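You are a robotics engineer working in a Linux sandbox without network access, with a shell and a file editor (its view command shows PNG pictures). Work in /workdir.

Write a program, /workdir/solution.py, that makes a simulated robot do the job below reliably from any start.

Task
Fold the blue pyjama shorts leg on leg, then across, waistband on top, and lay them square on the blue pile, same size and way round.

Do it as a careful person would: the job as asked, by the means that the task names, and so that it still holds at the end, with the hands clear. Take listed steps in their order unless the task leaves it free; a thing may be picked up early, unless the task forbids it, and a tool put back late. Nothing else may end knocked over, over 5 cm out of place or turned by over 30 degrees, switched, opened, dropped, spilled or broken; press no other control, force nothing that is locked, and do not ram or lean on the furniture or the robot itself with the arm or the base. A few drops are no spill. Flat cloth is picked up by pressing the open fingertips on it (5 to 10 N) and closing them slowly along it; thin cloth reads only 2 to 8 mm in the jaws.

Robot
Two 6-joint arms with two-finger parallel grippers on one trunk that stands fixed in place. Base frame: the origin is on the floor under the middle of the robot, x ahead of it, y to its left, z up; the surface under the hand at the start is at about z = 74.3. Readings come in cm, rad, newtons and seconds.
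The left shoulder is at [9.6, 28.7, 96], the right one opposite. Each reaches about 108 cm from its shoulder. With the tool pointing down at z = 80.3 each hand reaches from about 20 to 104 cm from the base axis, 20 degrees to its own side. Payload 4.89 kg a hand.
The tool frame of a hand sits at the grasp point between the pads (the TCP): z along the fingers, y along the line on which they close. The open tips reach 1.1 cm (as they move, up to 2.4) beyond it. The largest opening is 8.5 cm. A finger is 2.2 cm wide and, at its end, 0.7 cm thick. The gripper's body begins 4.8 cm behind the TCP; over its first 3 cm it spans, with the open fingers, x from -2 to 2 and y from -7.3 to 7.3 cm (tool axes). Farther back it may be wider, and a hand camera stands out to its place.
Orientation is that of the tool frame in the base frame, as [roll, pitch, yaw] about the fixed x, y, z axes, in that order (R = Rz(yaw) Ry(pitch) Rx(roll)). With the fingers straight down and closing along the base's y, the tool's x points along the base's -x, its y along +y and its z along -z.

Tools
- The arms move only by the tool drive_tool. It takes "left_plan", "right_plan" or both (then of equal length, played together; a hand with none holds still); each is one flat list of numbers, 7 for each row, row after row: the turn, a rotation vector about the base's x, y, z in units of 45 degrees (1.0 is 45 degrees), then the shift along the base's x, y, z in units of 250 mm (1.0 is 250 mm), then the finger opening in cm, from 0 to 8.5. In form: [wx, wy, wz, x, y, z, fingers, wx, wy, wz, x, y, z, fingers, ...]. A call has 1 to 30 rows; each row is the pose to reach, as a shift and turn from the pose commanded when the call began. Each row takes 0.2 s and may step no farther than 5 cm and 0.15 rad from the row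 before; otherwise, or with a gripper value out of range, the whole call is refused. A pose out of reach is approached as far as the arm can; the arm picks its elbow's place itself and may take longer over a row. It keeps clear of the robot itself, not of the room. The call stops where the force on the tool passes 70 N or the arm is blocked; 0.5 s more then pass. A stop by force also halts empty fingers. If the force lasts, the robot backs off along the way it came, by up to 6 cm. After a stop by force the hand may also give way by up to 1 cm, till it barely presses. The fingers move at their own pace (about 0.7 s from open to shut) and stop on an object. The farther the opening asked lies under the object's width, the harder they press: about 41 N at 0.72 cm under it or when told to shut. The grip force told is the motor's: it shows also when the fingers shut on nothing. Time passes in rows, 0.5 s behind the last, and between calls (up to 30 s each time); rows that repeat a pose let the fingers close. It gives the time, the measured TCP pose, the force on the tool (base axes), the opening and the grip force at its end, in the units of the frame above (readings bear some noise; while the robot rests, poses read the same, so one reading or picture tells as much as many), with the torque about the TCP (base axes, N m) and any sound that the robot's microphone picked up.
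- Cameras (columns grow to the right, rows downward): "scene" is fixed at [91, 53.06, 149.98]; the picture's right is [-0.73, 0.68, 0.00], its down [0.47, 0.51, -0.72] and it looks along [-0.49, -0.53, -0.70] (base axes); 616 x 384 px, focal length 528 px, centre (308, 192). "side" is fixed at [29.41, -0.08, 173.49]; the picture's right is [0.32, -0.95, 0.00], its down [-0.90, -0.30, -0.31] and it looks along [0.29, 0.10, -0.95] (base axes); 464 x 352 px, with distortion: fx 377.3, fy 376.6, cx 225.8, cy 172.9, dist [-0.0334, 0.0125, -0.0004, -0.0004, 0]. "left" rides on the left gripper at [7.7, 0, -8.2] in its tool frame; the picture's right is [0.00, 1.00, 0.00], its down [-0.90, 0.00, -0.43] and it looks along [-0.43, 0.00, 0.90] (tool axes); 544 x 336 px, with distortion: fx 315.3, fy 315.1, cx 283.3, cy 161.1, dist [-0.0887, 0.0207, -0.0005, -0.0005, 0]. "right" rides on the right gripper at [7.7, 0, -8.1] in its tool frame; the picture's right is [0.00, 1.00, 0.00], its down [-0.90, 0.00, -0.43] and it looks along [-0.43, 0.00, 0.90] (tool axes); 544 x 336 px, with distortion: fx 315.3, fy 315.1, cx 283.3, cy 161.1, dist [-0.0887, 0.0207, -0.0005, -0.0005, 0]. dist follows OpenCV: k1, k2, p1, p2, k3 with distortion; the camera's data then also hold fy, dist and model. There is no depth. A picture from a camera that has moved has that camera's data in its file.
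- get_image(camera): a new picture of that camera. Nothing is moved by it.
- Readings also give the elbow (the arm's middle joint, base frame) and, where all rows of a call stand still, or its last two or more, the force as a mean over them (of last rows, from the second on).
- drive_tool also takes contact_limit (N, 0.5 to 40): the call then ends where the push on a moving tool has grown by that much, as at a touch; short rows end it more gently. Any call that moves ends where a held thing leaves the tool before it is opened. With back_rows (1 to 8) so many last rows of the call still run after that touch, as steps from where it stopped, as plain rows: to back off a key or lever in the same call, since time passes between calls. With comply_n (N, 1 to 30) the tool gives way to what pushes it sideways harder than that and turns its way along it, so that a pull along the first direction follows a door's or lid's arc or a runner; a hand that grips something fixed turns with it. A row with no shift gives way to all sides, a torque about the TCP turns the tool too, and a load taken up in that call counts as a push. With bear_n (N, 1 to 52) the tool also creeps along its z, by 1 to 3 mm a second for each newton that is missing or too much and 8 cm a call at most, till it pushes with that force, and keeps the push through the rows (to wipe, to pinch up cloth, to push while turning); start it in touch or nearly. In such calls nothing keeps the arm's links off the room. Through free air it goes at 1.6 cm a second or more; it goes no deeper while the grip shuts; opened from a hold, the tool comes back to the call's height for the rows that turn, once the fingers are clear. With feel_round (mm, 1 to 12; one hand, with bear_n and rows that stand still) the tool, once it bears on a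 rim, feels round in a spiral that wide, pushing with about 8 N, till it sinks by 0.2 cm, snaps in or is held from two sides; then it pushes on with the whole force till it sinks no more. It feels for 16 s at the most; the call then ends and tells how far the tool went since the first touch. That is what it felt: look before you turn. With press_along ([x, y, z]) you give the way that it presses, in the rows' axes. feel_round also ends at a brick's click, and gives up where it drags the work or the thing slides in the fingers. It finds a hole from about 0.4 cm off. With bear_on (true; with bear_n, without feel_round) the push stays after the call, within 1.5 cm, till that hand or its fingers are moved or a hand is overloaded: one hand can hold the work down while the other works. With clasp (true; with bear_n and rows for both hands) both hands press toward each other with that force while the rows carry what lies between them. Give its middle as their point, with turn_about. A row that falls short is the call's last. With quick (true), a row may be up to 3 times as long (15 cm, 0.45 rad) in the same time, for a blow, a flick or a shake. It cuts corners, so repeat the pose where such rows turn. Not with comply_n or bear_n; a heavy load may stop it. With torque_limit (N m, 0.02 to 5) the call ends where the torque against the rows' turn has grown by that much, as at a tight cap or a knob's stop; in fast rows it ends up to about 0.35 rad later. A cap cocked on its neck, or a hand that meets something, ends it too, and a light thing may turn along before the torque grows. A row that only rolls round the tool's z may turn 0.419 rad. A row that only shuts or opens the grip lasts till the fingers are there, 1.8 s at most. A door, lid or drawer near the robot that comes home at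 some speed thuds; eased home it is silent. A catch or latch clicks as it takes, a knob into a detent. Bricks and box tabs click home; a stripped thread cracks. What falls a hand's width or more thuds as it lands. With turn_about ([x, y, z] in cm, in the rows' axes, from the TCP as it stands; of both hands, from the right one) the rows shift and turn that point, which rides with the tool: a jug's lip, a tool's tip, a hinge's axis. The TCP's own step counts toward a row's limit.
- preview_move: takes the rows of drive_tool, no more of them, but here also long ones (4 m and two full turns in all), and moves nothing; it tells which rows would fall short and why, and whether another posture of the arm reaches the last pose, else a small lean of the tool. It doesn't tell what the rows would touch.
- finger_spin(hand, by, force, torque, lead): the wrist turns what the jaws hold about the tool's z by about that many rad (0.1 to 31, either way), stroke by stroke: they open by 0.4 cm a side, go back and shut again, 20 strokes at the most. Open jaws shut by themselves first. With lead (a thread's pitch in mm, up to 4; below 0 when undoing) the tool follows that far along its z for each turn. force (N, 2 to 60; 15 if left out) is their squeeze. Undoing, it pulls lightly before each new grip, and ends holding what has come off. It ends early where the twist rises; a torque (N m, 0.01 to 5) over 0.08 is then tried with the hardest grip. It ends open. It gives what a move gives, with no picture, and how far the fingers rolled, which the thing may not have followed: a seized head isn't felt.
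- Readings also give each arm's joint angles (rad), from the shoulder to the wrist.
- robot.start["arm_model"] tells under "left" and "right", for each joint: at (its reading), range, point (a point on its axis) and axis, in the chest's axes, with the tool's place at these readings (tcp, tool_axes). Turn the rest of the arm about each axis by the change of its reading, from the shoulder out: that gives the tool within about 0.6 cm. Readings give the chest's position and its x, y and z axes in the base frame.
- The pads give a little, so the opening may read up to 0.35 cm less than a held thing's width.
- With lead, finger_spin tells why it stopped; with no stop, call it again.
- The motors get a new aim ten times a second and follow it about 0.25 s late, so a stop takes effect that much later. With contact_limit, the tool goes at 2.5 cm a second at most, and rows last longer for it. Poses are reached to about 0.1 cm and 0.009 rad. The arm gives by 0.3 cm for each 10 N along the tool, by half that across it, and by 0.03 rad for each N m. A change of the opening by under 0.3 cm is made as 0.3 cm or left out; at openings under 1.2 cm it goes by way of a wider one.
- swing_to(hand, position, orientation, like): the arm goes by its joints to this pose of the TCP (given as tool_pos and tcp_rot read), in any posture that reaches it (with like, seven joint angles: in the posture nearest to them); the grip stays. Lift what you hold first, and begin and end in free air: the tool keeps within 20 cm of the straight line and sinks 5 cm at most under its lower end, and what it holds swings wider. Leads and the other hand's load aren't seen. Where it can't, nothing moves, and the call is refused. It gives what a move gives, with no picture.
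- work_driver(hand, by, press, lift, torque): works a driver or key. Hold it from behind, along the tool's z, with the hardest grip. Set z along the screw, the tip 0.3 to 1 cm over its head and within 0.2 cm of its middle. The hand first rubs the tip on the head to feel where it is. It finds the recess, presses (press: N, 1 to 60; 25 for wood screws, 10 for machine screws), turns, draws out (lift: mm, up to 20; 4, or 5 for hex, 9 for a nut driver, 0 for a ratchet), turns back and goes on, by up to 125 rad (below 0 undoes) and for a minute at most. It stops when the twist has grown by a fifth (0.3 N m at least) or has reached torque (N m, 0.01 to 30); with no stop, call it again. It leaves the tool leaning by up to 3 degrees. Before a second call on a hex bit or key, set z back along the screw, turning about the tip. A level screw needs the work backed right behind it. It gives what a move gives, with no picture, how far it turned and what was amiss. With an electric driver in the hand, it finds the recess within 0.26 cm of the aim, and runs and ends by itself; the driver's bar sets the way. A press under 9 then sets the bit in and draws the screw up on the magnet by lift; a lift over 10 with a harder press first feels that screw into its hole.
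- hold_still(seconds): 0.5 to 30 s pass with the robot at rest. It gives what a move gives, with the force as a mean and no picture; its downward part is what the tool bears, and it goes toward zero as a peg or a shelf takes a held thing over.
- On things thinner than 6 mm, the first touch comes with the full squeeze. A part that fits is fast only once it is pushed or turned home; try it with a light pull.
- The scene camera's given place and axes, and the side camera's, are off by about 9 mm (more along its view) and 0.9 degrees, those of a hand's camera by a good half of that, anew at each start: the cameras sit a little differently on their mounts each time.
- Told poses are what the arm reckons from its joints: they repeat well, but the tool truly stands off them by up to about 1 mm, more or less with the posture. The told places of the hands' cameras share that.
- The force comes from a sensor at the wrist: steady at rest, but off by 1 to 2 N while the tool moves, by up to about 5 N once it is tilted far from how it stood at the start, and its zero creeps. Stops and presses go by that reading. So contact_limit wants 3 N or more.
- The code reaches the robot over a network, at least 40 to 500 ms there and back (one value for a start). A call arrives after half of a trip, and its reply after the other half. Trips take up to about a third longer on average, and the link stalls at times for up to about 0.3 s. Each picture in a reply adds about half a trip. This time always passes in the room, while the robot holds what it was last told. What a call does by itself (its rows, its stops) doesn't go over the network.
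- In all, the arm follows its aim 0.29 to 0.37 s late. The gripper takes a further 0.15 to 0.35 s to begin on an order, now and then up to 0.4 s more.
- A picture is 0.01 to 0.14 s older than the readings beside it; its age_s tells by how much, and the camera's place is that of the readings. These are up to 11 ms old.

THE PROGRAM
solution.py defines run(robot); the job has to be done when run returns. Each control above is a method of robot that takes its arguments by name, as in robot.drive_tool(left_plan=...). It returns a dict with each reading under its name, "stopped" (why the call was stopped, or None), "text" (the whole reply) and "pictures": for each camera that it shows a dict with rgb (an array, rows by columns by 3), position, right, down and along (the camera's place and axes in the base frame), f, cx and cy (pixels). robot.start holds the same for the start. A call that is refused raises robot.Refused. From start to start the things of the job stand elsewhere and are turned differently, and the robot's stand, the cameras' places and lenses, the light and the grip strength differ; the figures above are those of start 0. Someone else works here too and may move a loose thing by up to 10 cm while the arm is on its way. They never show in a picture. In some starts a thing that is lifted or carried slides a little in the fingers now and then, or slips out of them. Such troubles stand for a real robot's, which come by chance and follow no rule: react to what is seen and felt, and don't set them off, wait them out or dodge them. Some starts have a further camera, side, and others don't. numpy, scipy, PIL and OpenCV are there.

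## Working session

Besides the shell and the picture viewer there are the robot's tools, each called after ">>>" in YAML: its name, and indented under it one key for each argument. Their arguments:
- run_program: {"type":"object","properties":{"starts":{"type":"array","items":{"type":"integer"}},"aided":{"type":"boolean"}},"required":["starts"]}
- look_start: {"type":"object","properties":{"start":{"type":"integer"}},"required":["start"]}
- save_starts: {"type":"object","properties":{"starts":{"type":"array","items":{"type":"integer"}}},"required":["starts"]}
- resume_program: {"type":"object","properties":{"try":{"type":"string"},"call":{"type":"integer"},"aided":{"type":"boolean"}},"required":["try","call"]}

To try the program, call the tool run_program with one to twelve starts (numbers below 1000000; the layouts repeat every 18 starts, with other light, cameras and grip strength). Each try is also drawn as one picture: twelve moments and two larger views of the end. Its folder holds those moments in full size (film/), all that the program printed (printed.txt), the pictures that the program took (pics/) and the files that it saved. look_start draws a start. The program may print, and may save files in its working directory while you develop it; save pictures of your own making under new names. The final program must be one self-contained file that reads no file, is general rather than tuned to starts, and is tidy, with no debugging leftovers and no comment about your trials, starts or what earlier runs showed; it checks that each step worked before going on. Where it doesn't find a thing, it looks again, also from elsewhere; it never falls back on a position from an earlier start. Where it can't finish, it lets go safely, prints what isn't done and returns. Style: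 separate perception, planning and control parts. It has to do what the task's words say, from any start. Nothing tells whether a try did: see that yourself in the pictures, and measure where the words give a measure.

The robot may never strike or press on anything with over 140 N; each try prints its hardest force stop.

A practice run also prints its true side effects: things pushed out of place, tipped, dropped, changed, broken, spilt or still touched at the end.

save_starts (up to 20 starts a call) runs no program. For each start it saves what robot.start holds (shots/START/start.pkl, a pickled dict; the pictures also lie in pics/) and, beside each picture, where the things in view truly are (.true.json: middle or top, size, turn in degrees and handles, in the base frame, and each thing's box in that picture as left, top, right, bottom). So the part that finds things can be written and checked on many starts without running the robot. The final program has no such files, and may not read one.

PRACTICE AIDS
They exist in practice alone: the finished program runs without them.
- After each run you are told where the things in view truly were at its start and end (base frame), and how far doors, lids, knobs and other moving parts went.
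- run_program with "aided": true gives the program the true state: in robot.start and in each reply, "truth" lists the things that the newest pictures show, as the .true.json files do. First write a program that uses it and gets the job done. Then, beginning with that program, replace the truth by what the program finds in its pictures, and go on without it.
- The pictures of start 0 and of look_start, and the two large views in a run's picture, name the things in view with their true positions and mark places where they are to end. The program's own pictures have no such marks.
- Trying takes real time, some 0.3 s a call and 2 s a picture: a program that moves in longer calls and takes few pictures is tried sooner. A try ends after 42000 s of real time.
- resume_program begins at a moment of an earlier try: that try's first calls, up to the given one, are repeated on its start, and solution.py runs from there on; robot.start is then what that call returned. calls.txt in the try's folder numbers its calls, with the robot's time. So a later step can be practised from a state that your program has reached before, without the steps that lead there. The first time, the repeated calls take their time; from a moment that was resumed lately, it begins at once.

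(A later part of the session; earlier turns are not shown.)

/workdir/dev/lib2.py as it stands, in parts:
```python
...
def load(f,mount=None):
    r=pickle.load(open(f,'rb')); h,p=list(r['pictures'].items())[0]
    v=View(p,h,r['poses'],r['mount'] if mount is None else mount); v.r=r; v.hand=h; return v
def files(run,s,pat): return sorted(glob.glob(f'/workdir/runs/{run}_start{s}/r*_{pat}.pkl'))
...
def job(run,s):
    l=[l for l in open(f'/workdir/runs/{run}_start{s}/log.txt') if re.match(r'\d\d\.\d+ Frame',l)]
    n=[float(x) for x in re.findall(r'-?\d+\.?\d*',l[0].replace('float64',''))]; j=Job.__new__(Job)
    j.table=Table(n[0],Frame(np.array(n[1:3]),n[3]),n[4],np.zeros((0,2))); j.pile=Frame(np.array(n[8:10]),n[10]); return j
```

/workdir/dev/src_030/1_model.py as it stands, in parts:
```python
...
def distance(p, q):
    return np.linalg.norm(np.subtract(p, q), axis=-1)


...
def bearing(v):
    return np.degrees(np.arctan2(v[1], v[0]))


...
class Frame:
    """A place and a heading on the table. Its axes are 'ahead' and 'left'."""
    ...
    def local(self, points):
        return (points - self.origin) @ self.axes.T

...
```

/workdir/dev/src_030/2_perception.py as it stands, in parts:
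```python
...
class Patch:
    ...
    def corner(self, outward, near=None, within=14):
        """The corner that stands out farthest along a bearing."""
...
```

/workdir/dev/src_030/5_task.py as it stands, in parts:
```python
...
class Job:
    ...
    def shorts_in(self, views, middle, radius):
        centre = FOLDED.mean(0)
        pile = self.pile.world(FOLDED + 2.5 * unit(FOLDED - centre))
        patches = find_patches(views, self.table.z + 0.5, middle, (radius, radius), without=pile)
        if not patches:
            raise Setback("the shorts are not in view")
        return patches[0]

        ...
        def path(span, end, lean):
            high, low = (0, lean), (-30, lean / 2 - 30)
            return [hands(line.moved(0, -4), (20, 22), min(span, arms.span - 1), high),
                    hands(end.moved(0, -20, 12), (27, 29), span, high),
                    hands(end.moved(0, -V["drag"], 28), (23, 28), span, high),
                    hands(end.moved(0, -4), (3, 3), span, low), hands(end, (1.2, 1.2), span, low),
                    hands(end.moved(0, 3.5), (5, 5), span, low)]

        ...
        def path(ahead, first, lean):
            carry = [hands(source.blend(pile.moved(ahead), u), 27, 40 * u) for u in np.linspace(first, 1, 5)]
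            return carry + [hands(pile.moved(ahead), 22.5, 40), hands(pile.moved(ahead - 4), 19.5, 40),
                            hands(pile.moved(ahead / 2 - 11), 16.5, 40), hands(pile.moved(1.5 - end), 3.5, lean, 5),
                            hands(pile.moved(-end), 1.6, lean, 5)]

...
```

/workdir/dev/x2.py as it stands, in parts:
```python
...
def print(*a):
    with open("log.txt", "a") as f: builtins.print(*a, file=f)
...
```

View /workdir/dev/m.jpg

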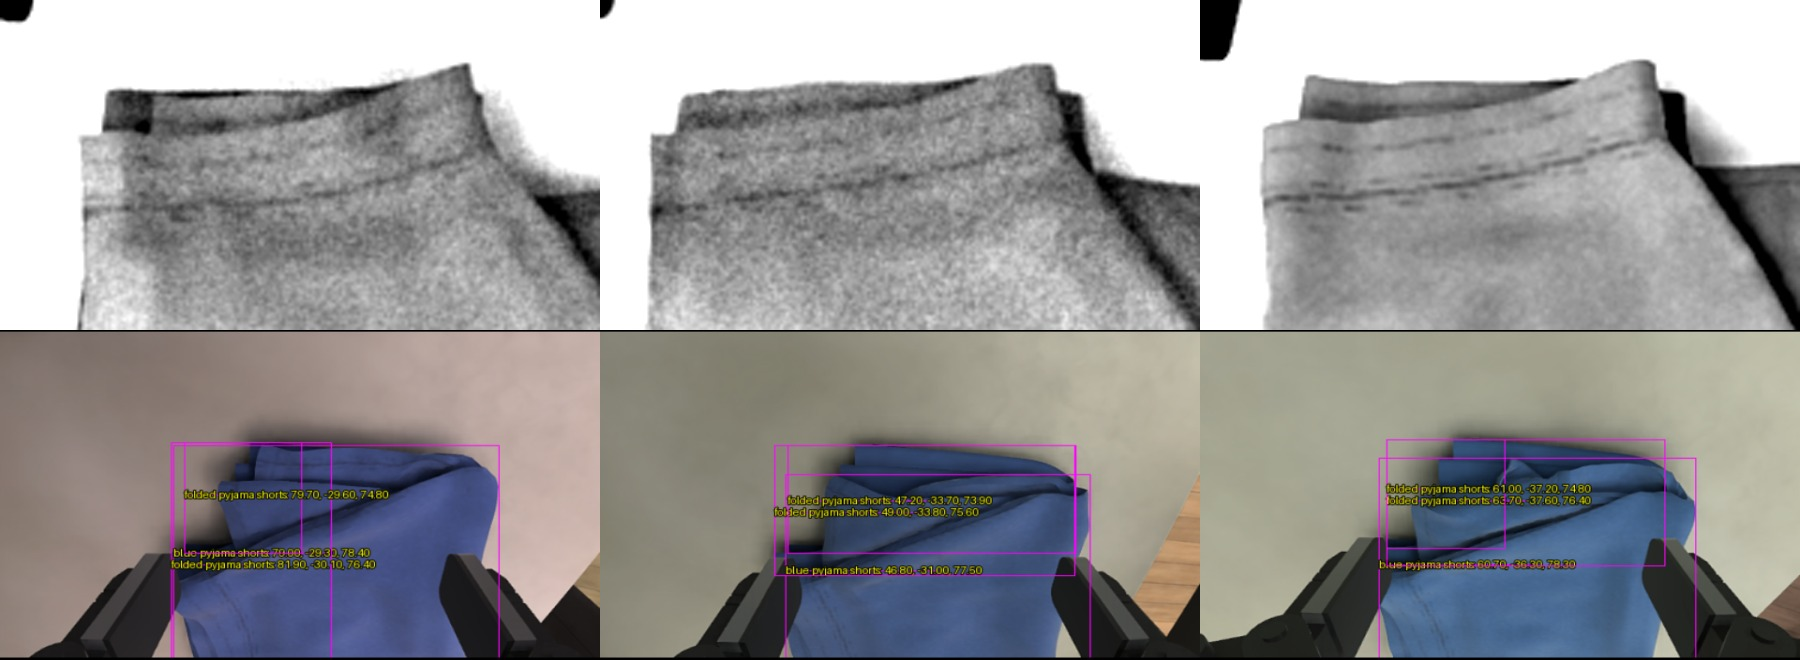

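```bash
cd /workdir/dev && cat ed.py && python - <<'E'
from lib2 import *
builtins.log=lambda *a:None
for d in sorted(glob.glob('/workdir/runs/0[23]*_start*')):
    run,s=os.path.basename(d).split('_start')
    if run<'024': continue
    F=files(run,s,'left_halve')
    if not F: continue
    try: j=job(run,s); v=load(F[-1])
    except Exception as e: continue
    if v.eye[2]<110: continue
    p=j.shorts_in([v],v.eye[:2],70)
    w,e=np.linalg.eigh(np.cov(p.points.T)); h=bearing(e[:,1]*np.sign(e[0,1]))
    top,bot=(p.corner(h+t).tip for t in (45,135)); f=Frame(top,bearing(top-bot)); a,c=f.local(p.points).T
    print(run,s,p.whole,round(p.area),'len',round(distance(top,bot),1),a.min().round(1),a.max().round(1),'L',np.array([c[abs(a+x)<1].max() for x in range(3,43,6)]).round(1),'R',np.array([c[abs(a+x)<1].min() for x in range(3,46,6)]).round(1))
E
```

```text
def sub(f,a,b,n=1):
    s=open(f).read(); assert a in s,(f,a); open(f,'w').write(s.replace(a,b,n))
def cut(f,a,b,new=''):
    s=open(f).read(); i=s.index(a); j=s.index(b,i) if b else len(s); open(f,'w').write(s[:i]+new+s[j:])
M,P,L,C,T=['/workdir/dev/src/'+x for x in ('1_model.py','2_perception.py','3_planning.py','4_control.py','5_task.py')]
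024 17 True 1122 len 45.7 -49.4 0.7 L [ 0.5 -0.5 -1.3 -1.7 -0.6 -0.1  0.7] R [-18.5 -21.4 -23.6 -25.1 -25.3 -26.3 -26.5 -26.3]
029 12 True 1155 len 43.6 -47.2 2.8 L [ 0.4  0.1 -0.4 -0.  -0.3 -0.2  0.2] R [-19.1 -22.  -24.6 -26.1 -26.  -26.9 -26.6 -26.4]
029 16 True 1093 len 38.9 -45.3 2.0 L [ 0.5 -0.1 -0.8 -1.6 -2.8 -2.6  0.2] R [-19.  -22.4 -25.  -27.2 -28.2 -29.7 -30.4 -28.3]
029 4 True 1089 len 43.8 -49.2 0.8 L [0.5 0.1 0.7 1.2 1.5 0.5 1. ] R [-17.8 -20.5 -22.5 -24.1 -24.9 -25.1 -24.5 -23.3]
030 13 True 1199 len 46.4 -48.8 1.1 L [1.5 1.6 1.8 1.8 1.4 1.  0.8] R [-17.9 -20.5 -23.1 -24.9 -25.4 -26.6 -26.1 -26. ]
030 14 True 1196 len 45.8 -47.7 2.0 L [ 0.8  0.   0.4  0.8  0.9 -0.2 -0. ] R [-18.9 -22.  -24.6 -26.1 -26.6 -27.6 -27.7 -27. ]
030 16 True 1055 len 43.4 -45.5 2.6 L [ 0.4 -0.  -0.8 -1.3 -1.9 -2.6 -1.4] R [-19.1 -22.8 -24.5 -25.9 -26.  -26.8 -26.1 -19.9]
030 17 True 1169 len 45.5 -49.0 0.5 L [1.1 1.  1.2 1.3 1.2 0.1 0.3] R [-18.4 -20.7 -23.1 -24.8 -26.  -26.7 -26.6 -26.3]
030 4 True 1156 len 44.3 -47.9 1.9 L [0.5 0.3 0.7 1.  1.1 0.6 0.6] R [-18.7 -21.3 -23.3 -25.1 -25.5 -26.3 -26.1 -24.8]
```

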